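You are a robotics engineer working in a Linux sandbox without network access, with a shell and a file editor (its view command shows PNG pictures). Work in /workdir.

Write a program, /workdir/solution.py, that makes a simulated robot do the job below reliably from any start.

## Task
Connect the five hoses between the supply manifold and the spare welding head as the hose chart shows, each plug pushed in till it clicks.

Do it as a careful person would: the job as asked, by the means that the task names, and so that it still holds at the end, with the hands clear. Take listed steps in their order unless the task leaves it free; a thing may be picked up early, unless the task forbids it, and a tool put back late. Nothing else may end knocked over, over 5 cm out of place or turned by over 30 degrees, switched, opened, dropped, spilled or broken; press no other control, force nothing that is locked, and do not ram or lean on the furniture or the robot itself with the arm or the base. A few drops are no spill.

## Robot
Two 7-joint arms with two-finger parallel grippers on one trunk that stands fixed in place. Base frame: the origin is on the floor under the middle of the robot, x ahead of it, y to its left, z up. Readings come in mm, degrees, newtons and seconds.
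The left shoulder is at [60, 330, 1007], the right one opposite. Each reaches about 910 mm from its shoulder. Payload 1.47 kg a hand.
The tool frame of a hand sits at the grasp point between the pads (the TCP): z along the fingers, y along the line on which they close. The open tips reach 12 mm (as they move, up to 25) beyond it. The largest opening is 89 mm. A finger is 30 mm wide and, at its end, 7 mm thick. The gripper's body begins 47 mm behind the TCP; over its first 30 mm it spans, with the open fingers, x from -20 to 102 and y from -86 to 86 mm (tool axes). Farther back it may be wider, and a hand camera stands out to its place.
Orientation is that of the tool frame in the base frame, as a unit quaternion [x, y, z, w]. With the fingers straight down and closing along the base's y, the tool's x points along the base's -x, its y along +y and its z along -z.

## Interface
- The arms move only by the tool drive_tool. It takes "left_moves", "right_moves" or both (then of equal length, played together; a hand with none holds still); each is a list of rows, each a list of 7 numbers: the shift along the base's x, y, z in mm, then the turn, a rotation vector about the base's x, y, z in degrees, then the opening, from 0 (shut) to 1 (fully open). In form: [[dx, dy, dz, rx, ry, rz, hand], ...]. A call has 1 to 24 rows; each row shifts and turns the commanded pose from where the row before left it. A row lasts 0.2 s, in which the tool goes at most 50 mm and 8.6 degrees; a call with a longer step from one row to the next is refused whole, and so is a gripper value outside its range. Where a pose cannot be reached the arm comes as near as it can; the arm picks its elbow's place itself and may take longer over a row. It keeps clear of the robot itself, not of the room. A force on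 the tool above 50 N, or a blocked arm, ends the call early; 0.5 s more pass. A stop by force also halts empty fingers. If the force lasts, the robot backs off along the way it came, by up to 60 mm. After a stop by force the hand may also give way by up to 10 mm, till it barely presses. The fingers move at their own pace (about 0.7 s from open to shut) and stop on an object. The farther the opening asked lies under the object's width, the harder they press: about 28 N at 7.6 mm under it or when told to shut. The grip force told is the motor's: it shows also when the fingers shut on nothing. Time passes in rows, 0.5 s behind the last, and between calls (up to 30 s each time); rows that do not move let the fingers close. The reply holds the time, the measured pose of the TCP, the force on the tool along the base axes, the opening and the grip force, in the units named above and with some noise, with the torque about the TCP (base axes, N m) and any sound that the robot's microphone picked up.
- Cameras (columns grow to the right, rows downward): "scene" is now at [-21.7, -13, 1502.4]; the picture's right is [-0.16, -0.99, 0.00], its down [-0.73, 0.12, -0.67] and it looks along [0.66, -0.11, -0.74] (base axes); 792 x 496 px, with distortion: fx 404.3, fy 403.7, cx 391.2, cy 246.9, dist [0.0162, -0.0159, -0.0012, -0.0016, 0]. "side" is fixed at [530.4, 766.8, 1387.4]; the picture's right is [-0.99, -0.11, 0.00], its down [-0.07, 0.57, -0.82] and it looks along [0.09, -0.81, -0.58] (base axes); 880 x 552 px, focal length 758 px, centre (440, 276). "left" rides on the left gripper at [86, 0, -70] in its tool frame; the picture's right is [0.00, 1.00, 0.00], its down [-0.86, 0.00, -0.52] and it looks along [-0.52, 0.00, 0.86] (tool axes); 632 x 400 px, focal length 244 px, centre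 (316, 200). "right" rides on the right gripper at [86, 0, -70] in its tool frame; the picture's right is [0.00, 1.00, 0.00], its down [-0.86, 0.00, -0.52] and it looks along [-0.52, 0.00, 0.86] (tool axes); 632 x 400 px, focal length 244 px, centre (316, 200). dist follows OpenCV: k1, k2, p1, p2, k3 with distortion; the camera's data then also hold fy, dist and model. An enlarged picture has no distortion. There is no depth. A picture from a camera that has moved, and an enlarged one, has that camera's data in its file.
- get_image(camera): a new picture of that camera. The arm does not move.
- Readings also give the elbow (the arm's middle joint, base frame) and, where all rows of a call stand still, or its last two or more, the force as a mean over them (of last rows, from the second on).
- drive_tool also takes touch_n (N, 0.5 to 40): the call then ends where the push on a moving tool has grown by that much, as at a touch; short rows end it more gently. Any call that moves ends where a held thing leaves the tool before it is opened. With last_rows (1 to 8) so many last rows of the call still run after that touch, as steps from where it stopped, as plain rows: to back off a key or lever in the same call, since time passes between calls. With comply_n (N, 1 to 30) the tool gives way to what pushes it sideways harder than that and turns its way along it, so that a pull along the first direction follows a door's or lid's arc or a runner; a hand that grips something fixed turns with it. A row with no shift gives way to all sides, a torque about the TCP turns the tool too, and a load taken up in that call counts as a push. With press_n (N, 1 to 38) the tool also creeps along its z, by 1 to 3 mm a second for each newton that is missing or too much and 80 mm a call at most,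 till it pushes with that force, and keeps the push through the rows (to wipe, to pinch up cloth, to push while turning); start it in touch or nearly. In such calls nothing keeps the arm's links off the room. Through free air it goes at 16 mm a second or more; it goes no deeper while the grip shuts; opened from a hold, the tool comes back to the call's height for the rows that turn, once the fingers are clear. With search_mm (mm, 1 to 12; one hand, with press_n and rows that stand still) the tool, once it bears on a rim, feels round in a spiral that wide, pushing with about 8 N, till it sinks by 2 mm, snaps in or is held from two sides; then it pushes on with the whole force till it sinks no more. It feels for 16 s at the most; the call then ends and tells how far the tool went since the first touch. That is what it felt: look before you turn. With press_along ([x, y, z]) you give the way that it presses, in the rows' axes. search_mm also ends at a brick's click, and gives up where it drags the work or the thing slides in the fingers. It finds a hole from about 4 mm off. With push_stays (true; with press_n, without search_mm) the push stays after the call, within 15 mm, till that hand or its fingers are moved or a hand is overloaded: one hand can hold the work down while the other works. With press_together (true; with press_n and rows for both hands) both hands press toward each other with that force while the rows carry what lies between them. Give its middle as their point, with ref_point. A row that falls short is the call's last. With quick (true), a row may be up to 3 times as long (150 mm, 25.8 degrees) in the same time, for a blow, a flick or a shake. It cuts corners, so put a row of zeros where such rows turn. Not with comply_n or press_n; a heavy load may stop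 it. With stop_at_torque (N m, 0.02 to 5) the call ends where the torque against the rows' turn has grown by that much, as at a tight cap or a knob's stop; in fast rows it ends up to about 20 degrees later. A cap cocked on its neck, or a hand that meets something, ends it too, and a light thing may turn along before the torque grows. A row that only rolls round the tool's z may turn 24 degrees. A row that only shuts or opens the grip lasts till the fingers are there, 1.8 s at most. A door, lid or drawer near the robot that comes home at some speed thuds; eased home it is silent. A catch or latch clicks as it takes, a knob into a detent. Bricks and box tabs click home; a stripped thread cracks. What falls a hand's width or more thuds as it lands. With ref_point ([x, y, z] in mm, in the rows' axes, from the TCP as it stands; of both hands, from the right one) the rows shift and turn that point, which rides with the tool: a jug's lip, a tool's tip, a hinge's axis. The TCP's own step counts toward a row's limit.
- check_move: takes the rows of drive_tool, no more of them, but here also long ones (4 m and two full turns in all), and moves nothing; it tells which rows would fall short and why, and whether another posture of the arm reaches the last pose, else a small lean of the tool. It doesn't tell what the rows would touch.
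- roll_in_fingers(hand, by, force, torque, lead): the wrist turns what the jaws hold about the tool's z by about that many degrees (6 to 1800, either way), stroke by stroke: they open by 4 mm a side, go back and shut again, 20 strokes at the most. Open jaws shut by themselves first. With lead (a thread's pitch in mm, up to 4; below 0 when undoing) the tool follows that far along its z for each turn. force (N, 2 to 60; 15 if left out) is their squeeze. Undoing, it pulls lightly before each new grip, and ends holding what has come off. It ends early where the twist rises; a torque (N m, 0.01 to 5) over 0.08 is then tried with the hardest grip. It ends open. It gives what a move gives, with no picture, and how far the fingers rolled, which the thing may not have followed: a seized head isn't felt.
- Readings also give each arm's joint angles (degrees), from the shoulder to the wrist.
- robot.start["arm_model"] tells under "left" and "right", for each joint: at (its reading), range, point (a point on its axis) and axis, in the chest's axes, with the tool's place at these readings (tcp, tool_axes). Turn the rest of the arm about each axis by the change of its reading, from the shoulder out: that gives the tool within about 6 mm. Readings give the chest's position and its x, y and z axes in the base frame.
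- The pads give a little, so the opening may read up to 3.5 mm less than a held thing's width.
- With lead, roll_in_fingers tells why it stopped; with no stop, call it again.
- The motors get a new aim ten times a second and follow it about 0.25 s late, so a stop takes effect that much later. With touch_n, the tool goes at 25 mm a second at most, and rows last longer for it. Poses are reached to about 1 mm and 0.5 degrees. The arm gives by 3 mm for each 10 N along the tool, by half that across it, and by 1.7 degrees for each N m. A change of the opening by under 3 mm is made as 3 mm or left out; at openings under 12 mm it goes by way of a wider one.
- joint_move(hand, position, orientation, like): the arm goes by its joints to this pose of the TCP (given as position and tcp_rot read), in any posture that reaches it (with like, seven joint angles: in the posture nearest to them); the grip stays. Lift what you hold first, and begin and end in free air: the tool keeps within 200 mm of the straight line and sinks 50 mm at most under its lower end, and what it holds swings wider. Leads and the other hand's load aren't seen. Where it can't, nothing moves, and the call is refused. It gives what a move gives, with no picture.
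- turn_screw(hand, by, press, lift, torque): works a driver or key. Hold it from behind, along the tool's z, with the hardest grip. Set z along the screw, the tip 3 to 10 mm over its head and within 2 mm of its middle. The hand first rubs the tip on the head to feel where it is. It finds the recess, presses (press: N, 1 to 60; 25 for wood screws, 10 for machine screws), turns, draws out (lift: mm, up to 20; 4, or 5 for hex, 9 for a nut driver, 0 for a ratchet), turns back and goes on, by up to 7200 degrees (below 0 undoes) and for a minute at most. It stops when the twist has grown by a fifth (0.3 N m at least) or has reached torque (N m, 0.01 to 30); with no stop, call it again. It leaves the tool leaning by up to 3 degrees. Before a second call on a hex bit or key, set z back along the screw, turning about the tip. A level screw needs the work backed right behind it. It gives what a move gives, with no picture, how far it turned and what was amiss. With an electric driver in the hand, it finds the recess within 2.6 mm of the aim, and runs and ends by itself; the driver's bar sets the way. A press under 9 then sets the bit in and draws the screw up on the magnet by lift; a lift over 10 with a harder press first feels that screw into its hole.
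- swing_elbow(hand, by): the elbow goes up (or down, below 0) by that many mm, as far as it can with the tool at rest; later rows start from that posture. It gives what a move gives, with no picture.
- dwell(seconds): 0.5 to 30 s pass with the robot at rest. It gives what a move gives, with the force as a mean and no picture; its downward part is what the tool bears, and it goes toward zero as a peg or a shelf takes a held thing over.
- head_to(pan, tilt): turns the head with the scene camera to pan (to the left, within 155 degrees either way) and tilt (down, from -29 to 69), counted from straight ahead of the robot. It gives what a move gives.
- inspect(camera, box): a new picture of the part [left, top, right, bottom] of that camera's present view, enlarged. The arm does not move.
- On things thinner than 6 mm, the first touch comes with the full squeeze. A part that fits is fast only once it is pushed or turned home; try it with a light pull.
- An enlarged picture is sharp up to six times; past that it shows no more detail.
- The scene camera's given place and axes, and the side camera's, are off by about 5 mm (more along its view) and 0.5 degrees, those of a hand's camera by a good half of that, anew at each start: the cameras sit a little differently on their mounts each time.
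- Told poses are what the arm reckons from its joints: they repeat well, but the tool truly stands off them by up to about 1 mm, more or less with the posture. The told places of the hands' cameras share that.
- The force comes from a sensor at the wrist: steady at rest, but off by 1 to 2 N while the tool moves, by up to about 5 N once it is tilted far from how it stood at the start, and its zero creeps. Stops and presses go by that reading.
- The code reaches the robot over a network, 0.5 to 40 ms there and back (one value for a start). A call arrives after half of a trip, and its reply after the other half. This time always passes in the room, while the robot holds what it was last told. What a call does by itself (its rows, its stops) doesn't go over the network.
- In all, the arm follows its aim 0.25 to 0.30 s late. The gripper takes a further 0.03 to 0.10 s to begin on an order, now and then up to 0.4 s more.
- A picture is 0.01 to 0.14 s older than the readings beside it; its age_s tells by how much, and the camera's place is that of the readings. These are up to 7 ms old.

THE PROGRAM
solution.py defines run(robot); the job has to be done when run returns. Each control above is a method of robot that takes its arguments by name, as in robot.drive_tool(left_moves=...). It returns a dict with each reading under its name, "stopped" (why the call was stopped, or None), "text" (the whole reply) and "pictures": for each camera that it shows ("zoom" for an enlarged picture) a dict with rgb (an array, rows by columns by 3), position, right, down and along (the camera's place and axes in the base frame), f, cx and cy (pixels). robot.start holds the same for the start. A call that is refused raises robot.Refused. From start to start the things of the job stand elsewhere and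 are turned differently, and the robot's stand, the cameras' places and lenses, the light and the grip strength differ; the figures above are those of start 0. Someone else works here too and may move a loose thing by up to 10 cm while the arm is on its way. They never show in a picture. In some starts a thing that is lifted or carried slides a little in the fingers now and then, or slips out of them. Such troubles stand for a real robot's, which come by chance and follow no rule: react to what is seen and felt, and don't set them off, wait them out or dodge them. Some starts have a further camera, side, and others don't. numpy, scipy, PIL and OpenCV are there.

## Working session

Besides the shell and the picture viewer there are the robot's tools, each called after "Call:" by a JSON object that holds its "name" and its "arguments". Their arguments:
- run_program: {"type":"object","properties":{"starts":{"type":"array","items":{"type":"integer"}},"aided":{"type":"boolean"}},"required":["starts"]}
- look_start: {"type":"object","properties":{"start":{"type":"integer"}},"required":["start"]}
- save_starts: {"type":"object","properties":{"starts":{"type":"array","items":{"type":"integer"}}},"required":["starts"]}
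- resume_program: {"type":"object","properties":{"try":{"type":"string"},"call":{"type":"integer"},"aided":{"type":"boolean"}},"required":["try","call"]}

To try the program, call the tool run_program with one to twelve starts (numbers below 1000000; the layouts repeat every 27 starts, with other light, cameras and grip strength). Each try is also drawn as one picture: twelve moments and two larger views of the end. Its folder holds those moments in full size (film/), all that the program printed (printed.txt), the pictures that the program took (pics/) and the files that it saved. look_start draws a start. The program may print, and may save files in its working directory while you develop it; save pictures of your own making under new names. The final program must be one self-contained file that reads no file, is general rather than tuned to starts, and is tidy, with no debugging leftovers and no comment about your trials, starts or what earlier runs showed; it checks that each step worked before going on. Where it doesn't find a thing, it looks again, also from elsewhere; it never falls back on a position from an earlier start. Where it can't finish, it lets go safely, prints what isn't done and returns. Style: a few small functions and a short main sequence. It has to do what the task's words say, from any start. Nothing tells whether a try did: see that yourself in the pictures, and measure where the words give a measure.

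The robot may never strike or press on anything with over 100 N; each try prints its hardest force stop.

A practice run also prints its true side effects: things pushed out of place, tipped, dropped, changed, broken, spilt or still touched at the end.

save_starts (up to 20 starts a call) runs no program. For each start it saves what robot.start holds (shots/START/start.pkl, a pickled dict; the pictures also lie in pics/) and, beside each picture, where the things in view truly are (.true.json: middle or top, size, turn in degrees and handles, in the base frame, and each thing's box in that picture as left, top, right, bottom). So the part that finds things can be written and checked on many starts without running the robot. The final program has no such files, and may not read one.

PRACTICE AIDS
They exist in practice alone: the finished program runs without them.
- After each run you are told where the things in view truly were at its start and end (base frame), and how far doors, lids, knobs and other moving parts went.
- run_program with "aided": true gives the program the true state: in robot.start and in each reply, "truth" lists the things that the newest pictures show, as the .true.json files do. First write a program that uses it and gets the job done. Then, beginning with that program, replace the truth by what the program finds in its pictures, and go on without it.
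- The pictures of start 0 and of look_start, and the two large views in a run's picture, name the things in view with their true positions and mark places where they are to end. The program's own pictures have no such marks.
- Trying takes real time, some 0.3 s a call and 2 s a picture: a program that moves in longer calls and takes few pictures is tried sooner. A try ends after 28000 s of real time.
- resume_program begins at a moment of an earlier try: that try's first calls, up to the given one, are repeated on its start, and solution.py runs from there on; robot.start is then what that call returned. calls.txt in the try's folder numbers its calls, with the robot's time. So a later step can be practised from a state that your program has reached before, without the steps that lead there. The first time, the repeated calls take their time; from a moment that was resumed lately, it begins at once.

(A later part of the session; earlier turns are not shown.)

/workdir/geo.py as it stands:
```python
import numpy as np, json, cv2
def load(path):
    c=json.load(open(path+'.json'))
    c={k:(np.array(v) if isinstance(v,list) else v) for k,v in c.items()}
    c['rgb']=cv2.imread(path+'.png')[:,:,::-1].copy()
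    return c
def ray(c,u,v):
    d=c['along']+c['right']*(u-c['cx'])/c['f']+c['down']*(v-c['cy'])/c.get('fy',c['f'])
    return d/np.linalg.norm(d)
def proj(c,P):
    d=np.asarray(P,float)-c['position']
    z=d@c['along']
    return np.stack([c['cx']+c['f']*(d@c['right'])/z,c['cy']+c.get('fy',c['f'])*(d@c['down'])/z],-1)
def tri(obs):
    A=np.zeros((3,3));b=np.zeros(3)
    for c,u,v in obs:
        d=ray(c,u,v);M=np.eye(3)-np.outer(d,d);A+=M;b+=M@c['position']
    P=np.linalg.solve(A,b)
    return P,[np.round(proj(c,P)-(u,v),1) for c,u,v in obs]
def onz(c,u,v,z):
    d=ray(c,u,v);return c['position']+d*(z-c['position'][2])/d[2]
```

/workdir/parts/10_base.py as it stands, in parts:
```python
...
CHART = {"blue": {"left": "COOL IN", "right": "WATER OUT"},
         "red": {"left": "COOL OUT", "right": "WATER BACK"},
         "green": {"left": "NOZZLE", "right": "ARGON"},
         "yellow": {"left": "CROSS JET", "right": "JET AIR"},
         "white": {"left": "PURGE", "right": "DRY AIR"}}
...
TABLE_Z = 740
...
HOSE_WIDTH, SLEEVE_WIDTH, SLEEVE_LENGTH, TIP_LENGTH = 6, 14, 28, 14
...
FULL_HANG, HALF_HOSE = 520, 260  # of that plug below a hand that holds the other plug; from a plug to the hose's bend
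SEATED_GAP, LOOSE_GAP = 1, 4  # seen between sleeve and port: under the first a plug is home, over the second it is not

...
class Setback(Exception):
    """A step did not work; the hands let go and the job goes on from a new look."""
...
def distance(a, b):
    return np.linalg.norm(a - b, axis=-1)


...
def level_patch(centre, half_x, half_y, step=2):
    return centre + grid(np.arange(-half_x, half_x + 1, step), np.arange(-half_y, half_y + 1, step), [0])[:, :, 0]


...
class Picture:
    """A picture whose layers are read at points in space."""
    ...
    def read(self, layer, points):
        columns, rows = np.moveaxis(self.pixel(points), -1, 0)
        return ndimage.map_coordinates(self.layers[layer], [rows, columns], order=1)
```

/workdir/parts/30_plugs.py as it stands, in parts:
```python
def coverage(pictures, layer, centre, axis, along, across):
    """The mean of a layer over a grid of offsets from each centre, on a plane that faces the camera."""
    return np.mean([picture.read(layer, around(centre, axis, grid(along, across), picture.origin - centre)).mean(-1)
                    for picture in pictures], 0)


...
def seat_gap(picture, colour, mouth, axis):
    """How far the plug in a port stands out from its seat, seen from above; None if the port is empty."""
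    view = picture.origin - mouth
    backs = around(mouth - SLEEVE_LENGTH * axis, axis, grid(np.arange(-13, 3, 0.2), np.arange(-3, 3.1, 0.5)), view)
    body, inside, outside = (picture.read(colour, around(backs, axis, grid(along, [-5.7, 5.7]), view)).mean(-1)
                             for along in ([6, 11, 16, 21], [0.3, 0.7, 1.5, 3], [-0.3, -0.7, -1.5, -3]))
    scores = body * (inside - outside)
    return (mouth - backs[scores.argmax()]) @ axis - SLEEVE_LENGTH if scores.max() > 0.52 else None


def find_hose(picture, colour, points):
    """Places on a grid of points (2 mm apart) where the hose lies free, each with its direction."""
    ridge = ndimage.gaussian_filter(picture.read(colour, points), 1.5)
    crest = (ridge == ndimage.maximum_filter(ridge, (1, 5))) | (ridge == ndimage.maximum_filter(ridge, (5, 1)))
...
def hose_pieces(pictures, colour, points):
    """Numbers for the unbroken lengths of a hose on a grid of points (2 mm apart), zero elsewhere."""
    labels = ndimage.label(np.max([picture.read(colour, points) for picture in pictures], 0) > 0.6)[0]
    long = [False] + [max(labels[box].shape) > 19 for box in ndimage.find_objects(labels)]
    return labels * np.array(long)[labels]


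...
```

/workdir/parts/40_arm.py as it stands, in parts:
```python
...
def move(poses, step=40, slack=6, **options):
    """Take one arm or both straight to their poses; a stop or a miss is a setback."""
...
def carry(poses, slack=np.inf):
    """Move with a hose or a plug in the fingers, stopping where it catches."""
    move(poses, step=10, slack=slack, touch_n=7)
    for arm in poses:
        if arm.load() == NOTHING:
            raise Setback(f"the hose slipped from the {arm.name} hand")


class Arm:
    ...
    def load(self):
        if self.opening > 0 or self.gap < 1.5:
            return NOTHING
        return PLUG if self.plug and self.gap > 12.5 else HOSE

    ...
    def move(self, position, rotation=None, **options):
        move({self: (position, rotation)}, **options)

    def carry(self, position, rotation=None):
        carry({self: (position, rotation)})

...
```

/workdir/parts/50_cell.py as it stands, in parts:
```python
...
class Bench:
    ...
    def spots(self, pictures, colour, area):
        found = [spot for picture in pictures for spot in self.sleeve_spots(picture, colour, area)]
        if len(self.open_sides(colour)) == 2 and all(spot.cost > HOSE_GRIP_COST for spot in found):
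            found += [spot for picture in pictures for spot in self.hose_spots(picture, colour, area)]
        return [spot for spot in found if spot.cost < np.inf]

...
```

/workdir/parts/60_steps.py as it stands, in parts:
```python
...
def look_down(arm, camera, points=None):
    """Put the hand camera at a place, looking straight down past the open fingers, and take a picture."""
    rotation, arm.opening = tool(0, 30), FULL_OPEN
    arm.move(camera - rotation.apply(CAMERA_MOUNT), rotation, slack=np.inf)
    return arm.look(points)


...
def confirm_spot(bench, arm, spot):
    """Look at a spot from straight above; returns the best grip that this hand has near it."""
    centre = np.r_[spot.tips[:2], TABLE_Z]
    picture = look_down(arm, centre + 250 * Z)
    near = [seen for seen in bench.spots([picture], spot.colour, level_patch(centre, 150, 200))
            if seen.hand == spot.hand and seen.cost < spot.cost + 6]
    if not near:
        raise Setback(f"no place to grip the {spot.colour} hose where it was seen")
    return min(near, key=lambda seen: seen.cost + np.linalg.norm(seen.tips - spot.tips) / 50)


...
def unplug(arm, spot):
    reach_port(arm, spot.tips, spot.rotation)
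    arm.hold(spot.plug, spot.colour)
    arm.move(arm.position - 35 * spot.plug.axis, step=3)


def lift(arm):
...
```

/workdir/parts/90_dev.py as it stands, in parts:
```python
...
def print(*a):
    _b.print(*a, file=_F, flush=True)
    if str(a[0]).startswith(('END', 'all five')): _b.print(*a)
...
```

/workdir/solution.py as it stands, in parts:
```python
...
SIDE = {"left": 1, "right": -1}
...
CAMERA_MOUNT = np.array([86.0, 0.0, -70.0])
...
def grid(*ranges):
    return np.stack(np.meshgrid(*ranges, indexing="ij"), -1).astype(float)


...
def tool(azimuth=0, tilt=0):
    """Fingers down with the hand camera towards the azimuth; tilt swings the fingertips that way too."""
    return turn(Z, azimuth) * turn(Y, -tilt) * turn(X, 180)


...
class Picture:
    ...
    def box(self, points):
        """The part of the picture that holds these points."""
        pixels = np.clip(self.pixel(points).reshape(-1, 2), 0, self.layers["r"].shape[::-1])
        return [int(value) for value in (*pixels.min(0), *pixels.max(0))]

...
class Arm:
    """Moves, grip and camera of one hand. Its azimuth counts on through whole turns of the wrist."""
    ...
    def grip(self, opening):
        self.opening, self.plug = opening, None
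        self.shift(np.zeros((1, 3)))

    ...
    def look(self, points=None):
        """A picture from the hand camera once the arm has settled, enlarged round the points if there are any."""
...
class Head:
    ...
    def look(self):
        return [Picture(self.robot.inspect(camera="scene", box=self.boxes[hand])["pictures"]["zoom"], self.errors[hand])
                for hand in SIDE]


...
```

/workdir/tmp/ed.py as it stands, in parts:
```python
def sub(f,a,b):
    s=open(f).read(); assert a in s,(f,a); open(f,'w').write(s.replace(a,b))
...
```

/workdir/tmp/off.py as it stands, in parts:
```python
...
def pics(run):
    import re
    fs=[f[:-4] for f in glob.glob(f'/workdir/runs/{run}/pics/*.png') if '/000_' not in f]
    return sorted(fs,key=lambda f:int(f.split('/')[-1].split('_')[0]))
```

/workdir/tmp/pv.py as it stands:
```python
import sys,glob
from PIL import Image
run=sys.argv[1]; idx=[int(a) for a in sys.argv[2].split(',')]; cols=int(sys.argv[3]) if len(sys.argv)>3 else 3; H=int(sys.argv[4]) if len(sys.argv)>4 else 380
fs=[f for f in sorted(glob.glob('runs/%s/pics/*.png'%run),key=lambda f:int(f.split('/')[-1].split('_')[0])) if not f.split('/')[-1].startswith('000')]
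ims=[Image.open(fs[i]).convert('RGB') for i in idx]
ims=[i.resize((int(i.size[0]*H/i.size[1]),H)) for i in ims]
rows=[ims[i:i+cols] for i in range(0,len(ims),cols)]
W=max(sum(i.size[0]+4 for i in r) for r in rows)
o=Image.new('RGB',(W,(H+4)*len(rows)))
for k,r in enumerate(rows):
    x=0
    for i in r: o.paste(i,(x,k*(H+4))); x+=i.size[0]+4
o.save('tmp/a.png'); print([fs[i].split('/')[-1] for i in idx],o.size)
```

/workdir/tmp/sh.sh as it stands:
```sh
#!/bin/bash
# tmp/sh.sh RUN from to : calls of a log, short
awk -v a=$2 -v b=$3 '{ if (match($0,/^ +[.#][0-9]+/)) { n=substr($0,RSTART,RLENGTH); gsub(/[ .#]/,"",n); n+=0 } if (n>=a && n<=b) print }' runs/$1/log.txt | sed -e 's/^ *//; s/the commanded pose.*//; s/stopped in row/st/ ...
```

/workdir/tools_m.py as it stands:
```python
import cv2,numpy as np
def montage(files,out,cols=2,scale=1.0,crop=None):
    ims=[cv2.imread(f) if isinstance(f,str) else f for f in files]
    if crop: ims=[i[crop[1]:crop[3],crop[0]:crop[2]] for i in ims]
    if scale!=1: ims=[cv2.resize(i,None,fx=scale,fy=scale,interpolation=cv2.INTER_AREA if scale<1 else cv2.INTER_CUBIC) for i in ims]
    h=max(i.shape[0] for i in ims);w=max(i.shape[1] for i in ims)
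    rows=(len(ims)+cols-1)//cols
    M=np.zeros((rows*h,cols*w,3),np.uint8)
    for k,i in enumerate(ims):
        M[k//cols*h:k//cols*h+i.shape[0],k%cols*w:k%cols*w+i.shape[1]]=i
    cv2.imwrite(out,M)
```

```bash
cd /workdir && W=210 tmp/sh.sh 036_start31 420 447;  W=210 tmp/sh.sh 036_start31 605 617
```

```text
.420 t915 r n1 d[0. 0. 0.] -> [562.2,18.5,945.6] F[-0.4,0,0.4] gap13.9 
.421 t925 l n24 d[ -10.7 82.4 -223.4] T7 -> [599.7,123.3,1246.5] F[1.1,0.1,0.2] gap13.7 
.421 t925 r n24 d[ 10.9 -59.8 18.4] T7 -> [574,-41.6,965.2] F[-0.1,0.2,0] gap13.9 
.422 t936 l n24 d[ -10.7 82.4 -223.4] T7 -> [590.7,205.3,1023.1] F[0.5,-0.1,0] gap13.7 
.422 t936 r n24 d[ 10.9 -59.8 18.4] T7 -> [586.3,-101.3,984.1] F[-0.5,0.4,-0.2] gap13.9 
.423 t938 l n4 d[ -1.8 13.7 -37.2] T7 -> [588.9,218.1,986.7] F[0.4,-0.2,0.4] gap13.7 
.423 t938 r n4 d[ 1.8 -10. 3.1] T7 -> [588.2,-111.7,987.7] F[-0.2,0.6,-0.1] gap13.9 
.424 t944 l n16 d[ 72.2 2.6 -130.7] T7 -> [660.4,221.9,854.9] F[0.4,-0.3,0.1] gap13.7 
.424 t944 r n16 d[ 72.5 0.2 -132.3] T7 -> [660.3,-112.1,853.9] F[-0.3,0.4,0.1] gap13.7 
.425 t946 l n4 d[ 5.7 -1.2 -38.9] T7 -> [666.4,220.4,816.6] F[0.8,-0.3,0.1] gap13.7 
.425 t946 r n4 d[ 5.4 0.6 -38.5] T7 -> [665.4,-111,816.2] F[-0.4,0.5,-0.1] gap13.7 
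.426 dwell None [('b',[717,268,798],90),('r',[682,-111,799],92),('r',[684,221,799],92)]
.427 inspect left p88 [('b',[717,268,798],90),('r',[682,-111,799],92),('r',[684,221,799],92)]
#427 t947 fit_sleeve -> Plug([677.6 220.8 797.8] yaw0.3 pitch0.1 0.92) ERR [-0.4 -0.1 -1.2] tilt 92
#427 t947 recheck_plug -> Plug([ 7.4 -0.4 20.4] yaw-0 pitch11.9 0.92) 
.428 t949 l n3 d[14.5 0. -0.5] -> [680.1,220.6,816.1] F[0,-0.1,0.2] gap13.7 
.429 t950 l n3 d[ 4.5 -0.2 -0.4] -> [685.1,220.4,815.9] F[-0.1,-0.1,0.3] gap13.7 
.430 t953 l n14 d[14. 0. 0.] T9 -> [692.3,219.6,815] F[2.7,-1,-1.1] gap13.7 ['st 12 (left hand): TOUCH; 
.431 t955 l n8 d[0. 0. 0.] P29 -> [701.3,219.7,816.4] F[-31.6,2.2,3.7] gap13.7 ['heard: snap']
.432 t957 l n8 d[0. 0. 0.] P25 -> [701.2,219.7,816.2] F[-27.3,1.7,3.3] gap13.7 
.433 t959 l n8 d[0. 0. 0.] P1 -> [700.6,219.8,815.1] F[-1.3,-1.2,-6] gap13.7 
#433 t959 push_home -> True 
.434 t962 l n1 d[0. 0. 0.] -> [699.6,219.5,815] F[0.2,-0.3,1.1] gap24.5 
.435 t966 l n10 d[-18.8 -0.4 88. ] T7 -> [681.4,220.8,906.3] F[0.2,-0.1,0.4] gap24.7 
.436 t969 l n11 d[-341.4 259.2 93.7] -> [341.3,480.3,999.8] F[0,0.6,0.7] gap88.3 
.437 dwell None [('b',[717,268,798],88),('r',[682,-110,799],92)]
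.438 inspect right p89 [('b',[717,268,798],88),('r',[682,-110,799],92)]
#438 t970 fit_sleeve -> Plug([ 675.5 -110.8 796. ] yaw-0.1 pitch-0.1 1.00) ERR [-0.5 -0.9 -3. ] tilt 92
#438 t970 recheck_plug -> Plug([ 6.5 0. 21.6] yaw-0 pitch12 1.00) 
.439 t972 r n4 d[15.3 -0.8 -0.7] -> [680.3,-112.1,815.5] F[-0.5,0.3,-0.1] gap13.7 
.440 t973 r n3 d[4.1 0.5 0.4] -> [684.9,-111.7,815.3] F[-0.4,0.7,-0.1] gap13.7 
.441 t976 r n14 d[14. -0.1 0. ] T9 -> [695.2,-111.8,814.7] F[-0.7,0.7,-0.9] gap13.7 ['st 14 (right hand): TOUCH; 
.442 t978 r n8 d[0. 0. 0.] P29 -> [701.7,-111.8,815.9] F[-30.5,-4.2,0] gap13.7 ['heard: snap']
.443 t981 r n8 d[0. 0. 0.] P25 -> [701.6,-111.8,815.8] F[-25,-3.6,-0.2] gap13.7 
.444 t983 r n8 d[0. 0. 0.] P1 -> [701,-111.9,815.2] F[0.6,-1.9,-7.3] gap13.7 
#444 t983 push_home -> True 
.445 t985 r n1 d[0. 0. 0.] -> [701.1,-111.8,815.4] F[-0.2,0.6,0.1] gap24.7 
.446 t989 r n9 d[-17.7 0.6 88.2] T7 -> [683.1,-110,906.1] F[-0.1,0.7,0] gap24.7 
.447 t993 r n13 d[-343.1 -370. 93.9] -> [340.7,-481,1000] F[0.1,0.6,0.1] gap88.3 
.605 t1398 joint_move right 
.606 inspect scene p114 [('b',[717,268,798],89)]
.607 inspect scene p115 [('b',[717,268,798],89)]
#607 t1398 best_spot -> None covered ['blue','red','green','yellow','white']
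.608 t1401 l n11 d[ 317.6 -259.5 -104.6] -> [657.4,220,893.9] F[0.6,-0.1,-0.5] gap88.8 
.609 dwell None [('b',[717,268,798],89)]
.610 inspect left p116 [('b',[717,268,798],89)]
#610 t1402 seat_gap -> 0.20000000000002416 
#610 t1402 seat_gap -> None 
#610 t1402 seat_gap -> -0.39999999999987423 
#610 t1402 seat_gap -> -0.599999999999909 
#610 t1402 seat_gap -> -0.5999999999999837 
.611 t1405 l n11 d[-317.4 259.7 105.4] -> [339.7,479.4,1000.1] F[-0.4,1.5,-0.3] gap88.8 
.612 t1409 r n12 d[ 315.3 319.5 -106. ] -> [655.8,-160.3,895] F[-0.2,0.2,0] gap88.3 
.613 dwell None [('b',[717,268,798],89)]
.614 inspect right p117 [('b',[717,268,798],89)]
#614 t1410 seat_gap -> 0.6000000000001542 
#614 t1410 seat_gap -> 0.5999999999999837 
#614 t1410 seat_gap -> -7.105427357601002e-14 
#614 t1410 seat_gap -> -0.20000000000003126 
#614 t1410 seat_gap -> -0.39999999999989555 
.615 t1414 r n12 d[-315.7 -319.7 105.3] -> [340.7,-479.3,999.7] F[-0.1,0.6,0.1] gap88.3 
.616 inspect scene p118 [('b',[717,268,798],89)]
.617 inspect scene p119 [('b',[717,268,798],89)]
#617 t1414 best_spot -> Spot(12 red right->plug [ 707. -112.] az-0 tilt12 Plug([ 711.2 -111.7 797.2] yaw-0.3 pitch-0 1.00)) hang520 covered ['blue','red','green','yellow','white']
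```

```bash
cd /workdir && python3 tmp/pv.py 036_start31 116,118 2 420
```

```text
['670_zoom.png', '677_zoom.png'] (1338, 424)
```

View /workdir/tmp/a.png

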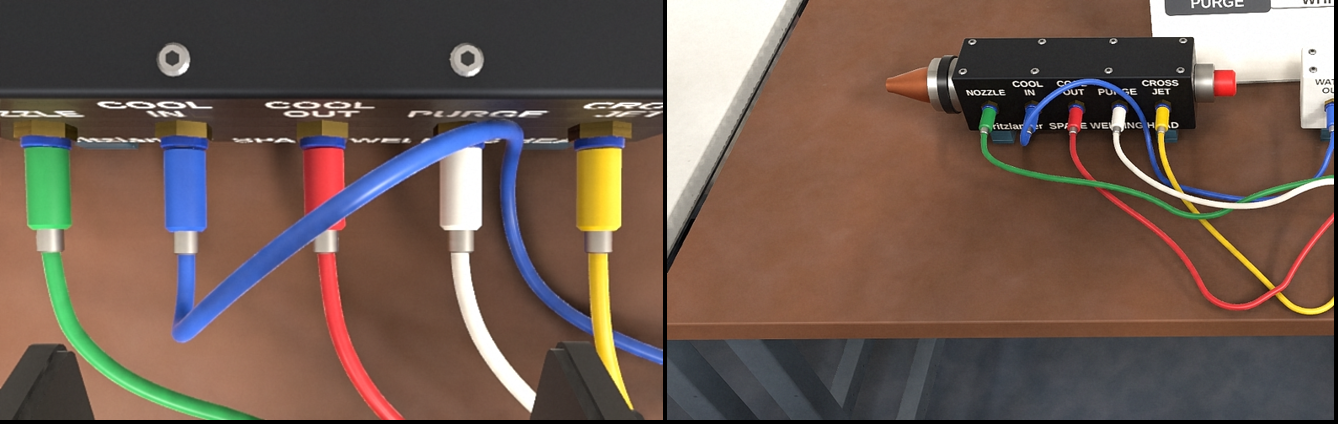

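```bash
cd /workdir && ls -t tmp/*.py | head -30; cat tmp/ed.py; grep -l "best_spot" tmp/*.py; cat parts/90_dev.py; cat build.sh
```

```text
tmp/conf.py
tmp/t24.py
tmp/e.py
tmp/t23.py
tmp/t22.py
tmp/t21.py
tmp/hang2.py
tmp/hang.py
tmp/t20.py
tmp/miss.py
tmp/post.py
tmp/t14.py
tmp/e3.py
tmp/t13.py
tmp/t12.py
tmp/airs.py
tmp/t11.py
tmp/held.py
tmp/e2.py
tmp/e1.py
tmp/t10.py
tmp/srch.py
tmp/t9.py
tmp/push2.py
tmp/t8.py
tmp/pv.py
tmp/ov2.py
tmp/t7.py
tmp/seq.py
tmp/t6.py
def sub(f,a,b):
    s=open(f).read(); assert a in s,(f,a); open(f,'w').write(s.replace(a,b))
B='parts/10_base.py';P='parts/20_ports.py';G='parts/30_plugs.py';A='parts/40_arm.py';C='parts/50_cell.py';S='parts/60_steps.py';D='parts/90_dev.py'
tmp/airs.py
tmp/conf.py
tmp/hang.py
tmp/ov2.py
tmp/plan.py
tmp/push2.py
tmp/seq.py
tmp/t14.py
tmp/t7.py
tmp/t8.py


# ======== dev logging ========
import time as _time, builtins as _b
np.set_printoptions(precision=2, suppress=True, linewidth=200)
_LIMIT = 2000
_T0 = _time.time(); _N = [0]; _CLK = [0]; _P = [0]; _F = open('log.txt', 'w'); _TR = [[]]
def print(*a):
    _b.print(*a, file=_F, flush=True)
    if str(a[0]).startswith(('END', 'all five')): _b.print(*a)
def _fmt(v):
    if isinstance(v, Plug): return 'Plug(%s yaw%.1f pitch%.1f %.2f)' % (v.centre.round(1), bearing(v.axis), np.degrees(np.arcsin(v.axis[2])), v.score)
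    if isinstance(v, Spot): return 'Spot(%.1f %s %s->%s %s az%.0f tilt%.0f %s) hang%.0f' % (v.cost, v.colour, v.hand, 'plug' if v.plug else 'HOSE', v.tips[:2].round(), bearing(v.rotation.apply(X)), np.degrees(np.arccos(min(1, -v.rotation.apply(Z)[2]))), _fmt(v.plug), v.hang)
    if isinstance(v, Block): return 'Block(%s yaw %.2f)' % (v.mouths[2], bearing(v.axis))
    if isinstance(v, Rotation): return 'az%.0f' % bearing(v.apply(X))
    if isinstance(v, (list, tuple)): return '[' + ', '.join(map(_fmt, v)) + ']'
    return str(v)
def _log(*a): print('  #%d t%.0f' % (_N[0], _CLK[0]), *a)
def _wrap(owner, name):
    f = getattr(owner, name) if owner else globals()[name]
    def g(*a, **k):
        r = f(*a, **k); extra = ''
        if name == 'fit_sleeve' and _TR[0]:
            t = min(_TR[0], key=lambda t: np.linalg.norm(np.array(t['centre']) - r.centre))
            extra = 'ERR %s tilt %s' % ((r.centre + 6 * r.axis - t['centre']).round(1), t.get('tilt'))
        if name == 'best_spot': extra = 'covered %s' % list(a[0].covered)
        _log(name, '->', _fmt(r), extra); return r
    setattr(owner, name, g) if owner else globals().__setitem__(name, g)
for _n in 'camera_error fit_ports confirm_spot fit_sleeve recheck_plug push_home seat_gap'.split(): _wrap(None, _n)
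_wrap(Bench, 'best_spot')
_init = Setback.__init__
Setback.__init__ = lambda s, m: (_log('RAISE', m[:70]), _init(s, m))[1]
class _Robot:
    def __init__(s, r): s.r = r; s.start = r.start
    def __getattr__(s, n):
        if n == 'Refused': return s.r.Refused
        def f(**k):
            try: r = getattr(s.r, n)(**k)
            except s.r.Refused as e:
                _log('REFUSED', n, e); raise
            if _CLK[0] > _LIMIT: raise TimeoutError
            _N[0] += 1; _CLK[0] = r.get('clock', _CLK[0])
            extra = [l[:110].replace('the force on the tool changed by as much as was asked','TOUCH') for l in r['text'].split('\n') if l and not l.startswith(('left_', 'right_', 'chest', 'head pan', 'clock', 'left joints', 'right joints'))]
            if any('heard' in e and 'snap' not in e for e in extra): _log('SOUND', extra)
            if n == 'drive_tool':
              for h in [h for h in SIDE if h + '_moves' in k]:
                rows = np.array(k[h + '_moves'])
                print('      .%d t%.0f %s n%d d%s %s-> %s F%s gap%.1f q%s %s' % (_N[0], _CLK[0], h[0], len(rows), rows[:, :3].sum(0).round(1), 'T%s ' % k['touch_n'] if 'touch_n' in k else 'P%s ' % k['press_n'] if 'press_n' in k else '',
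                      r[h + '_position'], r[h + '_contact_force'], r[h + '_finger_gap'], np.round(r[h + '_joint angles']).astype(int).tolist(), extra or ''))
            elif n == 'joint_move':
                print('      .%d t%.0f joint_move %s q%s %s' % (_N[0], _CLK[0], k['hand'], np.round(r[k['hand'] + '_joint angles']).astype(int).tolist(), extra or ''))
            else:
                _TR[0] = [t for t in r.get('truth', []) if t['name'].endswith('plug')]
                T = [(t['name'][0], t['centre'], t.get('tilt')) for t in _TR[0] if abs(t['centre'][2] - 747) > 3 and not (t['centre'][0] == 718 and t['centre'][2] == 798)]
                print('      .%d %s %s' % (_N[0], n, k.get('camera')), 'p%d' % _P[0] if n in ('inspect', 'get_image') else '', T or '')
                _P[0] += n in ('inspect', 'get_image')
            return r
        return f
_run = run
def run(robot):
    with suppress(TimeoutError): _run(_Robot(robot))
    print('END calls', _N[0], 'clock', _CLK[0], 'real', round(_time.time() - _T0))
#!/bin/bash
cd /workdir
if [ "$1" = final ]; then cat parts/[0-8]*.py > solution.py; else cat parts/[0-9]*.py > solution.py; fi
python3 -m py_compile solution.py && wc -l solution.py
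```

```bash
cd /workdir && cat tmp/seq.py; echo ------; cat tmp/plan.py; echo; ls shots | head -50 | tr '\n' ' '
```

```text
import sys,re;sys.path.insert(0,'/workdir/tmp')
from off import *
run=sys.argv[1]; lo=int(sys.argv[2]) if len(sys.argv)>2 else 0; hi=int(sys.argv[3]) if len(sys.argv)>3 else 99
cols=int(sys.argv[4]) if len(sys.argv)>4 else 3
fs=pics(run); L=open(f'runs/{run}/log.txt').read().split('\n')
B=[np.array(re.search(r'\[(.*?)\]',l).group(1).split(),float) for l in L if 'fit_ports -> Block' in l]
sh=[B[0]-B[2],B[1]-B[3]] if len(B)>=4 else [0,0]
k=1900/cols/1040
P=grid(np.arange(830,400,-1/k),np.arange(520,-520,-1/k),[745])[:,:,0];h=P.shape[1]//2
def raw(f,d):
    c=load(f);ax=np.array([c['right'],c['down'],c['along']]);o=np.array(c['position'])+d
    return c,ax,o
def rect(f,d,Q):
    c,ax,o=raw(f,d);l=(Q-o)@ax.T;uv=(np.array([c['cx'],c['cy']])-.5+c['f']*l[...,:2]/l[...,2:]).astype(np.float32)
    return cv2.remap(cv2.GaussianBlur(np.asarray(c['rgb'])[...,::-1].copy(),(0,0),.6),uv[...,0],uv[...,1],cv2.INTER_LINEAR)
ims=[];last=[]
for l in L:
    m=re.search(r'inspect scene p(\d+)',l)
    if m: last=last[-1:]+[int(m.group(1))]
    if 'best_spot' in l: ims.append([last,l,''])
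    elif ims and ('confirm_spot' in l): ims[-1][1]=l
    elif ims and (l.startswith('setback') or 'SOUND' in l): ims[-1][2]+=re.sub(r"setback: |.*heard: |the |'.*",'',l)[:34]+';'
out=[]
for i,(p,l,e) in enumerate(ims):
    if not lo<=i<hi: continue
    im=np.hstack([rect(fs[p[0]],sh[0],P[:,:h]),rect(fs[p[1]],sh[1],P[:,h:])])
    im=np.clip(im*1.25,0,255).astype(np.uint8)
    m=re.search(r'#(\d+).*Spot\((\S+ \S+ \S+) \[ *(\S+) +(\S+) *\]',l)
    if m:
        cv2.circle(im,(int((520-float(m.group(4)))*k),int((830-float(m.group(3)))*k)),9,(255,0,255),1)
        cv2.putText(im,f'{i} #{m.group(1)} {m.group(2)} {e}',(3,im.shape[0]-5),0,.42,(255,255,255),1,cv2.LINE_AA)
    out.append(im)
out+=[out[0]*0]*(-len(out)%cols)
cv2.imwrite('tmp/a.png',np.vstack([np.hstack(out[i:i+cols]) for i in range(0,len(out),cols)]))
------
import sys;sys.path.insert(0,'/workdir/tmp')
from off import *
import time
src=open('parts/90_dev.py').read(); exec(src[src.index('def _fmt'):src.index('def _log')])
blocks={'left':Block(np.array([725.5,220,798])+PORT_STEPS[:,None]*Y,X),'right':Block(np.array([725.5,-160,798])+PORT_STEPS[:,None]*Y,X)}
b=Bench(blocks)
for c in CHART:
    print(c,[(s,h,t,round(b.port_cost(c,s,h,t),1)) for s in SIDE for h in SIDE for t in TILTS if s!=h])
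for s in (2,3,4,7,8,14):
    fs=pics(f'019_start{s}')
    raw=[Picture(load(f)) for f in fs[1:3]]
    sh=[blocks[k].mouths[2]-fit_ports(raw,blocks[k].mouths[2]).mouths[2] for k in SIDE]
    sc=[Picture(load(f),d) for f,d in zip(fs[9:11],sh)]
    area = level_patch(np.array([660, 0, TABLE_Z]), 220, 560)
    print('==',s)
    for c in CHART:
        sp=b.spots(sc,c,area); print('  ',_fmt(min(sp,key=lambda s:s.cost)) if sp else None)
    t=time.time();print(_fmt(b.best_spot(sc)),time.time()-t)

0 1 10 11 12 13 14 15 16 17 18 19 2 20 21 22 23 24 25 26 3 4 5 6 7 8 9 
```

```bash
cd /workdir && cat tmp/off.py; cat > tmp/aside.py <<'E'
import sys,re,glob;sys.path.insert(0,'/workdir/tmp')
from off import *
seen={}
for d in sorted(glob.glob('runs/0[23][0-9]_start*'),reverse=True):
    run=d.split('/')[1]; lay=int(run.split('start')[1])%27
    if lay in seen or not glob.glob(d+'/log.txt'): continue
    L=open(d+'/log.txt').read().split('\n')
    B=[np.array(re.search(r'\[(.*?)\]',l).group(1).split(),float) for l in L if 'fit_ports -> Block' in l]
    if len(B)<4: continue
    sh=[B[0]-B[2],B[1]-B[3]]
    last=[];order=[];p=None
    for l in L:
        m=re.search(r'inspect scene p(\d+)',l)
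        if m: last=last[-1:]+[int(m.group(1))]
        m=re.search(r'best_spot -> Spot\((\S+) (\w+)',l)
        if m:
            p=p or last; order.append(m.group(2)[0]+':%.0f'%float(m.group(1)))
    fs=pics(run)
    try: sc=[Picture(load(fs[i]),s) for i,s in zip(p,sh)]
    except Exception as e: continue
    area=level_patch(np.array([660,0,TABLE_Z]),220,560); bb=area[area[:,0,0]<724]+5*Z
    mid=(B[0][1]+B[1][1])/2
    o=[]
    for c in CHART:
        own=hose_pieces(sc,c,bb); P=bb[own>0]
        if not len(P): o.append(c[0]+' -'); continue
        i=abs(P[:,1]-mid).argmax(); o.append('%s %4.0f@%3.0f'%(c[0],P[i,1]-mid,P[i,0]))
    seen[lay]=(run,o,order)
for k in sorted(seen): print(k,seen[k][0],' | '.join(seen[k][1]),' ',' '.join(seen[k][2][:8]))
E
python3 tmp/aside.py
```

```text
import sys;sys.path.insert(0,'/workdir')
import glob,json
from geo import load
from tools_m import montage
for f in sorted(glob.glob('/workdir/parts/[0-8]*.py')): exec(compile(open(f).read(),f,'exec'))
PAL={'blue':(255,80,0),'green':(0,220,0),'red':(0,0,255),'yellow':(0,230,230),'white':(255,255,255)}
def paint(p):
    o=sum(p.layers[k][...,None]*np.array(v) for k,v in PAL.items())
    return np.clip(o,0,255).astype(np.uint8)
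def truth(s):
    T=[]
    for f in glob.glob(f'/workdir/shots/{s}/pics/*.true.json'):
        for t in json.load(open(f))['things']:
            if t['name'].endswith('plug') and (t['name'].split()[0],t['centre']) not in T: T.append((t['name'].split()[0],t['centre']))
    return T
def handpic(f,e=None):
    c=load(f);p=Picture(c)
    loc=np.array([[0,1,0],[-.8557,0,-.5174],[-.5174,0,.8557]])
    R=Rotation.from_matrix(p.axes.T@loc);pos=p.origin-R.apply([86,0,-70])
    if e is None: e=camera_error(p,pos,R,88.7)
    p.origin=p.origin+R.apply(e);p.rgb=c['rgb']
    return p,e
def rectify(p,P):
    return np.stack([p.read(k,P) for k in 'bgr'],-1).astype(np.uint8)
def drawplug(im,p,pl,col=(255,0,255),k=1):
    q=p.pixel(around(pl.centre,pl.axis,[(14,7),(-14,7),(-14,-7),(14,-7),(14,7),(14,0),(28,0)]))*k
    cv2.polylines(im,[(q*16).astype(np.int32)],False,col,1,cv2.LINE_AA,4)
    cv2.putText(im,'%.2f'%pl.score,tuple(int(v) for v in q[-1]),0,.4,(255,255,255))
def drawpath(im,p,P,col=(0,0,0)):
    cv2.polylines(im,[(p.pixel(P)*16).astype(np.int32)],False,col,1,cv2.LINE_AA,4)
def pics(run):
    import re
    fs=[f[:-4] for f in glob.glob(f'/workdir/runs/{run}/pics/*.png') if '/000_' not in f]
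    return sorted(fs,key=lambda f:int(f.split('/')[-1].split('_')[0]))
0 031_start0 b  234@640 | r -400@658 | g  248@600 | y -294@584 | w -464@612   b:10 b:13 b:16 r:2 y:1 y:4 y:7 y:8
1 031_start1 b  376@582 | r -256@692 | g  432@508 | y -352@674 | w -558@722   b:6 r:14 y:0 g:3 w:0
2 036_start29 b  242@646 | r -296@572 | g  338@700 | y -418@678 | w -486@596   b:7 r:6 y:20 g:7 w:12 y:7
3 036_start57 b  179@620 | r -353@704 | g  399@532 | y -239@550 | w -497@594   b:9 r:9 y:3 g:6 w:4
4 036_start85 b  128@686 | r -376@708 | g  268@708 | y -316@442 | w -488@582   b:13 y:0 r:9 g:25 g:7 g:8 w:2 r:12
5 031_start5 b  378@708 | r -376@680 | g  340@486 | y -380@586 | w -558@722   r:6 b:10 y:1 g:6 w:0
6 036_start33 b  337@694 | r -277@618 | g  361@474 | y -399@520 | w -511@660   b:9 r:0 r:4 r:7 r:9 y:0 g:6 w:4
7 036_start88 b  370@570 | r -266@474 | g  438@582 | y -288@606 | w -512@722   r:0 y:8 y:6 y:13 g:1 g:4 g:7 g:8
8 031_start8 b  397@720 | r -285@496 | g  421@658 | y -259@680 | w -501@616   y:2 b:3 r:6 g:1 w:2
9 032_start36 b  292@696 | r -310@586 | g  456@556 | y -388@544 | w -502@722   b:5 y:2 r:6 g:6 w:0 w:12
10 032_start37 b  349@696 | r -367@598 | g  309@520 | y -373@494 | w -507@684   b:4 r:6 y:0 g:6 w:5
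11 032_start38 b  298@532 | r -334@690 | g  480@708 | y -246@590 | w -518@588   r:3 y:6 y:12 b:6 g:8 w:2
12 036_start39 b  302@704 | r -302@506 | g  476@456 | y -436@560 | w -474@622   b:5 y:3 r:6 r:12 g:2 w:2
13 031_start13 b  392@682 | r -294@632 | g  300@592 | y -350@540 | w -472@562   r:4 b:7 y:6 g:6 w:2
14 034_start68 b  355@504 | r -403@718 | g  319@614 | y -265@598 | w -475@580   r:9 r:16 y:7 b:6 g:7 w:1
15 033_start42 b  290@638 | r -276@624 | g  474@672 | y -362@616 | w -450@624   b:6 b:8 r:6 y:2 g:7 w:5
16 034_start70 b  260@662 | r -290@556 | g  366@654 | y -386@618 | w -502@604   b:22 r:6 r:7 y:0 g:7 w:2
17 034_start71 b  455@720 | r -337@722 | g  389@690 | y -375@660 | w -477@544   r:6 y:1 g:7 g:9 b:8 b:3 w:2
18 033_start72 b  245@554 | r -269@708 | g  379@448 | y -417@524 | w -515@684   b:4 r:8 y:0 g:4 g:8 w:13 w:14
19 036_start46 b  433@592 | r -143@686 | g  309@504 | y -331@704 | w -469@562   y:9 y:7 r:12 b:5 g:6 w:2
20 034_start74 b  392@518 | r -314@562 | g  380@506 | y -426@568 | w -508@716   y:2 r:6 g:8 b:6 w:0
21 031_start21 b  303@634 | r -413@664 | g  351@700 | y -321@446 | w -497@662   y:0 r:6 b:14 g:7 w:4
22 036_start49 b  352@704 | r -262@536 | g  470@586 | y -354@586 | w -480@600   b:9 y:6 r:6 g:3 w:4
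23 033_start77 b  288@588 | r -370@694 | g  310@466 | y -416@646 | w -510@584   r:2 r:12 b:6 y:1 g:6 w:2
24 033_start51 b  296@644 | r -334@686 | g  356@510 | y -310@594 | w -512@722   r:8 b:6 y:6 g:6 g:0 w:1
25 036_start52 b  279@688 | r -359@530 | g  359@496 | y -381@522 | w -543@722   b:7 y:9 r:6 g:6 w:0
26 033_start53 b  311@570 | r -383@586 | g  445@640 | y -215@474 | w -509@638   y:0 r:6 b:6 g:2 g:4 w:3
```

```bash
cd /workdir && cp -r parts old/parts_v10 && sed -n 343,348p runs/036_start85/calls.txt | cut -c1-200; cat > tmp/e.py <<'E'
exec(open('tmp/ed.py').read())
sub(S,'''    """Look at a spot from straight above; returns the best grip that this hand has near it."""
    centre = np.r_[spot.tips[:2], TABLE_Z]
    picture = look_down(arm, centre + 250 * Z)
    near = [seen for seen in bench.spots([picture], spot.colour, level_patch(centre, 150, 200))
            if seen.hand == spot.hand and seen.cost < spot.cost + 6]
    if not near:
        raise Setback(f"no place to grip the {spot.colour} hose where it was seen")
    return min(near, key=lambda seen: seen.cost + np.linalg.norm(seen.tips - spot.tips) / 50)
''','''    """The best grip that this hand has near a spot. Only a look from straight above shows what hangs over it."""
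    dearest = spot.cost + 6
    for reach in (np.inf, np.inf, ABOVE):
        centre = np.r_[spot.tips[:2], TABLE_Z]
        picture = look_down(arm, centre + 250 * Z)
        near = [seen for seen in bench.spots([picture], spot.colour, level_patch(centre, 150, 200))
                if seen.hand == spot.hand and seen.cost < dearest and distance(seen.tips, centre) < reach]
        if not near:
            break
        spot = min(near, key=lambda seen: seen.cost + distance(seen.tips, centre) / 50)
        if distance(spot.tips, centre) < ABOVE:
            return spot
    raise Setback(f"no place to grip the {spot.colour} hose where it was seen")
''')
sub(B,'''SEATED_GAP, LOOSE_GAP''','''ABOVE = 60  # a camera is above what lies this near to its plumb line
SEATED_GAP, LOOSE_GAP''')
sub(S,'''    arm.move(arm.position - 35 * spot.plug.axis, step=3)
''','''    arm.move(arm.position - 35 * spot.plug.axis, step=3)
    arm.carry(arm.position + 80 * Z)
''')
sub(G,'''    scores = body * (inside - outside)
    return (mouth - backs[scores.argmax()]) @ axis - SLEEVE_LENGTH if scores.max() > 0.52 else None
''','''    scores = body * (inside - outside)
    if scores.max() > 0.52:
        return (mouth - backs[scores.argmax()]) @ axis - SLEEVE_LENGTH
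    if coverage([picture], colour, mouth, axis, np.arange(-27, -2), [-5.7, 5.7]) > 0.4:
        return (SEATED_GAP + LOOSE_GAP) / 2  # a hose hides the sleeve's rim, so the click has to decide
    return None
''')
E
python3 tmp/e.py; grep -n "no place" runs/036_start88/log.txt | head -3;  W=200 tmp/sh.sh 036_start88 630 662
```

```text
343 825.2 s drive_tool
344 829.2 s drive_tool
345 832.0 s drive_tool
346 832.8 s drive_tool
347 835.0 s drive_tool
348 836.6 s drive_tool
747:  #637 t1388 RAISE no place to grip the green hose where it was seen
748:setback: no place to grip the green hose where it was seen
758:  #645 t1396 RAISE no place to grip the green hose where it was seen
.630 t1376 r n1 d[0. 0. 0.] -> [696.6,-208.1,811.9] F[0,-0.5,0.9] gap24.5 
.631 t1380 r n10 d[-36.3 -0.3 82.4] T7 -> [660.9,-208,896] F[0.1,-0.7,0.5] gap24.5 
.632 t1383 r n11 d[-320.9 -272. 104. ] -> [339.8,-479.2,1000.9] F[0,-1.4,0.1] gap88.7 
.633 inspect scene p137 [('g',[595,177,753],89)]
.634 inspect scene p138 [('g',[595,177,753],89)]
#634 t1383 best_spot -> Spot(1 green left->plug [502. 198.] az-112 tilt12 Plug([500. 194. 747.] yaw-112.5 pitch0 1.05)) hang520 covered ['blue','red','yellow']
.635 t1387 l n9 d[ 120.6 -281.3 -114.1] -> [460.6,198.7,886] F[-0.5,-0.1,-0.4] gap88.7 
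.636 dwell None [('g',[595,177,753],89)]
.637 get_image left p139 [('g',[595,177,753],89)]
#637 t1388 RAISE no place to grip the green hose where it was seen
setback: no place to grip the green hose where it was seen
.638 t1389 l n1 d[ 0. 0. 13.9] -> [461.1,197.9,900] F[-0.3,-0.1,-0.5] gap88.7 
.639 t1391 l n9 d[-121.1 282.1 100. ] -> [339.7,480,999.3] F[-0.8,-0.3,-0.6] gap88.7 
.640 t1392 r n1 d[ 0.2 -0.8 -0.9] -> [339.5,-480.4,999.5] F[0.1,-1.4,0.2] gap88.7 
.641 inspect scene p140 [('g',[595,177,753],89)]
.642 inspect scene p141 [('g',[595,177,753],89)]
#642 t1392 best_spot -> Spot(4 green left->plug [502. 198.] az-112 tilt12 Plug([500. 194. 747.] yaw-112.5 pitch0 1.05)) hang520 covered ['blue','red','yellow']
.643 t1395 l n9 d[ 122.6 -281.7 -112.9] -> [461.7,198,887.3] F[-0.4,-0.2,-0.1] gap88.7 
.644 dwell None [('g',[595,177,753],89)]
.645 get_image left p142 [('g',[595,177,753],89)]
#645 t1396 RAISE no place to grip the green hose where it was seen
setback: no place to grip the green hose where it was seen
.646 t1397 l n1 d[ 0. 0. 13.] -> [461.5,198,900] F[-0.2,-0.1,-0.3] gap88.7 
.647 t1399 l n9 d[-121.5 282. 100. ] -> [339.8,480.1,1000.2] F[-0.3,0.1,-0.2] gap88.7 
.648 t1400 r n1 d[0.5 0.4 0.5] -> [340.6,-480.3,1000.6] F[0.3,-1.4,0.3] gap88.7 
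.649 inspect scene p143 [('g',[595,177,753],89)]
.650 inspect scene p144 [('g',[595,177,753],89)]
#650 t1400 best_spot -> Spot(7 green left->plug [502. 198.] az-112 tilt12 Plug([500. 194. 747.] yaw-112.5 pitch0 1.05)) hang520 covered ['blue','red','yellow']
.651 t1403 l n9 d[ 122.5 -281.8 -113.8] -> [462.8,198.7,886.6] F[-0.2,0,-0.2] gap88.7 
.652 dwell None [('g',[595,177,753],89)]
.653 get_image left p145 [('g',[595,177,753],89)]
#653 t1404 RAISE no place to grip the green hose where it was seen
setback: no place to grip the green hose where it was seen
.654 t1405 l n1 d[ 0. 0. 13.3] -> [462.7,198.3,900.1] F[-0.3,-0.2,-0.4] gap88.7 
.655 t1407 l n9 d[-122.7 281.7 99.9] -> [340.3,480.3,1000.3] F[-0.6,0,-0.3] gap88.7 
.656 t1408 r n1 d[-0.6 0.3 -0.6] -> [339.3,-480.1,999.5] F[0.1,-1.4,0.1] gap88.7 
.657 inspect scene p146 [('g',[595,177,753],89)]
.658 inspect scene p147 [('g',[595,177,753],89)]
#658 t1408 best_spot -> Spot(8.3 green left->HOSE [562. 440.] az-105 tilt0 None) hang326 covered ['blue','red','yellow']
.659 t1410 l n6 d[ 182.2 -40.3 -113.9] -> [522.8,439.8,885.6] F[-0.1,-0.4,-0.2] gap88.7 
.660 dwell None [('g',[595,177,753],89)]
.661 get_image left p148 [('g',[595,177,753],89)]
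#661 t1411 confirm_spot -> Spot(9.1 green left->HOSE [614. 436.] az-83 tilt0 None) hang328 
.662 t1414 l n13 d[ 91.2 -3.9 -15.7] -> [613.6,435.8,870] F[-0.8,-0.6,-0.6] gap24.8 
```

```bash
cd /workdir && cat > tmp/x_head.py <<'E'

def _arms(robot):
    for h in SIDE:
        robot.start.setdefault("pictures", {})
        robot.start["pictures"][h] = robot.get_image(camera=h)["pictures"][h]
    return {h: Arm(robot, h) for h in SIDE}
E
cat > tmp/x1.py <<'E'
def _run(robot):
    arms = _arms(robot); l, r = arms["left"], arms["right"]
    l.opening = 0
    view = Picture(robot.get_image(camera="scene")["pictures"]["scene"])
    def shot():
        robot.inspect(camera="scene", box=view.box(l.position + grid([-90, 90], [-130, 130], [-60, 90])))
        r.look(l.position + grid([-60, 60], [-60, 60], [-60, 80]))
    v = tool(-100, -55)
    r.move(l.position + [0, -260, 110] - v.apply(CAMERA_MOUNT), v, slack=np.inf)
    shot()
    l.grip(25); shot()
    l.grip(60); shot()
    l.grip(89); shot()
E
cat parts/[0-9]*.py tmp/x_head.py tmp/x1.py > solution.py; python3 -m py_compile solution.py
```

```text
(no output)
```

Call:
{"name": "resume_program", "arguments": {"try": "036_start85", "call": 345, "aided": true}}

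```text
start 85: the program ran to its end; ended at 844 s after 19 calls; force stops 0; side effects: red hose is still touched; picture: runs/037_start85/film.png
truly, at the start (base frame, mm): blue hose middle [659.0, 76.0, 763.0]; blue hose plug middle [735.0, 35.0, 747.0], turned -27.0 degrees; blue hose plug middle [693.0, 58.0, 750.0], turned -38.0 degrees; red hose middle [695.0, -221.0, 744.0]; red hose plug middle [629.0, -72.0, 747.0], turned -172.0 degrees; red hose plug middle [672.0, -55.0, 747.0], turned 175.0 degrees; green hose middle [665.0, 181.0, 744.0]; green hose plug middle [609.0, 26.0, 747.0], turned 154.0 degrees; green hose plug middle [568.0, 48.0, 747.0], turned -28.0 degrees; yellow hose middle [494.0, -171.0, 739.0]; yellow hose plug middle [539.0, -13.0, 747.0], turned -27.0 degrees; yellow hose plug middle [581.0, -32.0, 747.0], turned -25.0 degrees; white hose middle [739.0, -390.0, 744.0]; white hose plug middle [585.0, -448.0, 747.0], turned 136.0 degrees; white hose plug middle [575.0, -404.0, 747.0], turned -109.0 degrees
truly, at the end (base frame, mm): blue hose middle [653.0, 118.0, 763.0]; blue hose plug middle [718.0, 268.0, 798.0], turned -91.0 degrees; blue hose plug middle [718.0, -64.0, 798.0], turned -89.0 degrees; red hose middle [646.0, 95.0, 868.0]; red hose plug middle [718.0, -111.0, 798.0], turned -93.0 degrees; red hose plug middle [717.0, 220.0, 800.0], turned 78.0 degrees; green hose middle [624.0, 190.0, 745.0]; green hose plug middle [636.0, 24.0, 747.0], turned -4.0 degrees; green hose plug middle [576.0, 33.0, 749.0], turned 72.0 degrees; yellow hose middle [591.0, -37.0, 771.0]; yellow hose plug middle [718.0, -208.0, 798.0], turned -88.0 degrees; yellow hose plug middle [718.0, 124.0, 798.0], turned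 -90.0 degrees; white hose middle [739.0, -390.0, 744.0]; white hose plug middle [585.0, -448.0, 747.0], turned 136.0 degrees; white hose plug middle [575.0, -404.0, 747.0], turned -109.0 degrees; hose chart middle [934.0, -61.0, 873.0], turned -87.0 degrees
END calls 19 clock 843.8 real 2140
```

```bash
cd /workdir; cat runs/037_start85/log.txt | cut -c1-200; ls runs/037_start85/pics/*.png | tail -12; python3 tmp/pv.py 037_start85 -8,-7,-6,-5,-2,-1 2 330
```

```text
      .1 get_image left p0 [('r', [717.0, 220.0, 800.0], 83), ('g', [583.0, 75.0, 792.0], 33)]
      .2 get_image right p1 [('r', [717.0, 220.0, 800.0], 83), ('g', [583.0, 76.0, 793.0], 33)]
      .3 get_image scene p2 [('r', [717.0, 220.0, 800.0], 83), ('g', [582.0, 74.0, 794.0], 34)]
      .4 t836 r n17 d[289.1 532.1  56.1] -> [628.7, 52.2, 1056.1] F[-0.6, -0.5, 0.7] gap88.8 q[-10, 26, 42, 94, 43, 40, 96] 
      .5 inspect scene p3 [('r', [717.0, 220.0, 800.0], 83), ('g', [582.0, 74.0, 794.0], 34)]
      .6 dwell None  [('r', [717.0, 220.0, 800.0], 83), ('g', [582.0, 74.0, 794.0], 34)]
      .7 inspect right p4 [('r', [717.0, 220.0, 800.0], 83), ('g', [582.0, 74.0, 794.0], 34)]
      .8 t838 l n1 d[0. 0. 0.] -> [610.3, 206.7, 914.4] F[0.6, -1.4, -2.3] gap24.4 q[-50, 41, 75, 105, -42, 61, -65] 
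      .9 inspect scene p5 [('r', [717.0, 220.0, 800.0], 84)]
      .10 dwell None  [('r', [717.0, 220.0, 800.0], 84)]
      .11 inspect right p6 [('r', [717.0, 220.0, 800.0], 84)]
      .12 t840 l n1 d[0. 0. 0.] -> [610.3, 206.5, 914.2] F[0.1, -1.5, -3.0] gap59.2 q[-50, 41, 75, 105, -42, 61, -65] 
      .13 inspect scene p7 [('r', [717.0, 220.0, 800.0], 84)]
      .14 dwell None  [('r', [717.0, 220.0, 800.0], 84)]
      .15 inspect right p8 [('r', [717.0, 220.0, 800.0], 84)]
      .16 t843 l n1 d[0. 0. 0.] -> [609.3, 206.6, 913.3] F[0.5, -1.5, -7.0] gap87.7 q[-50, 41, 75, 105, -42, 61, -65] 
      .17 inspect scene p9 [('r', [717.0, 220.0, 800.0], 82)]
      .18 dwell None  [('r', [717.0, 220.0, 800.0], 82)]
      .19 inspect right p10 [('r', [717.0, 220.0, 800.0], 82)]
END calls 19 clock 843.8 real 2140
runs/037_start85/pics/398_left.png
runs/037_start85/pics/399_right.png
runs/037_start85/pics/400_scene.png
runs/037_start85/pics/402_zoom.png
runs/037_start85/pics/404_zoom.png
runs/037_start85/pics/406_zoom.png
runs/037_start85/pics/408_zoom.png
runs/037_start85/pics/410_zoom.png
runs/037_start85/pics/412_zoom.png
runs/037_start85/pics/414_zoom.png
runs/037_start85/pics/416_zoom.png
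['402_zoom.png', '404_zoom.png', '406_zoom.png', '408_zoom.png', '414_zoom.png', '416_zoom.png'] (1053, 1002)
```

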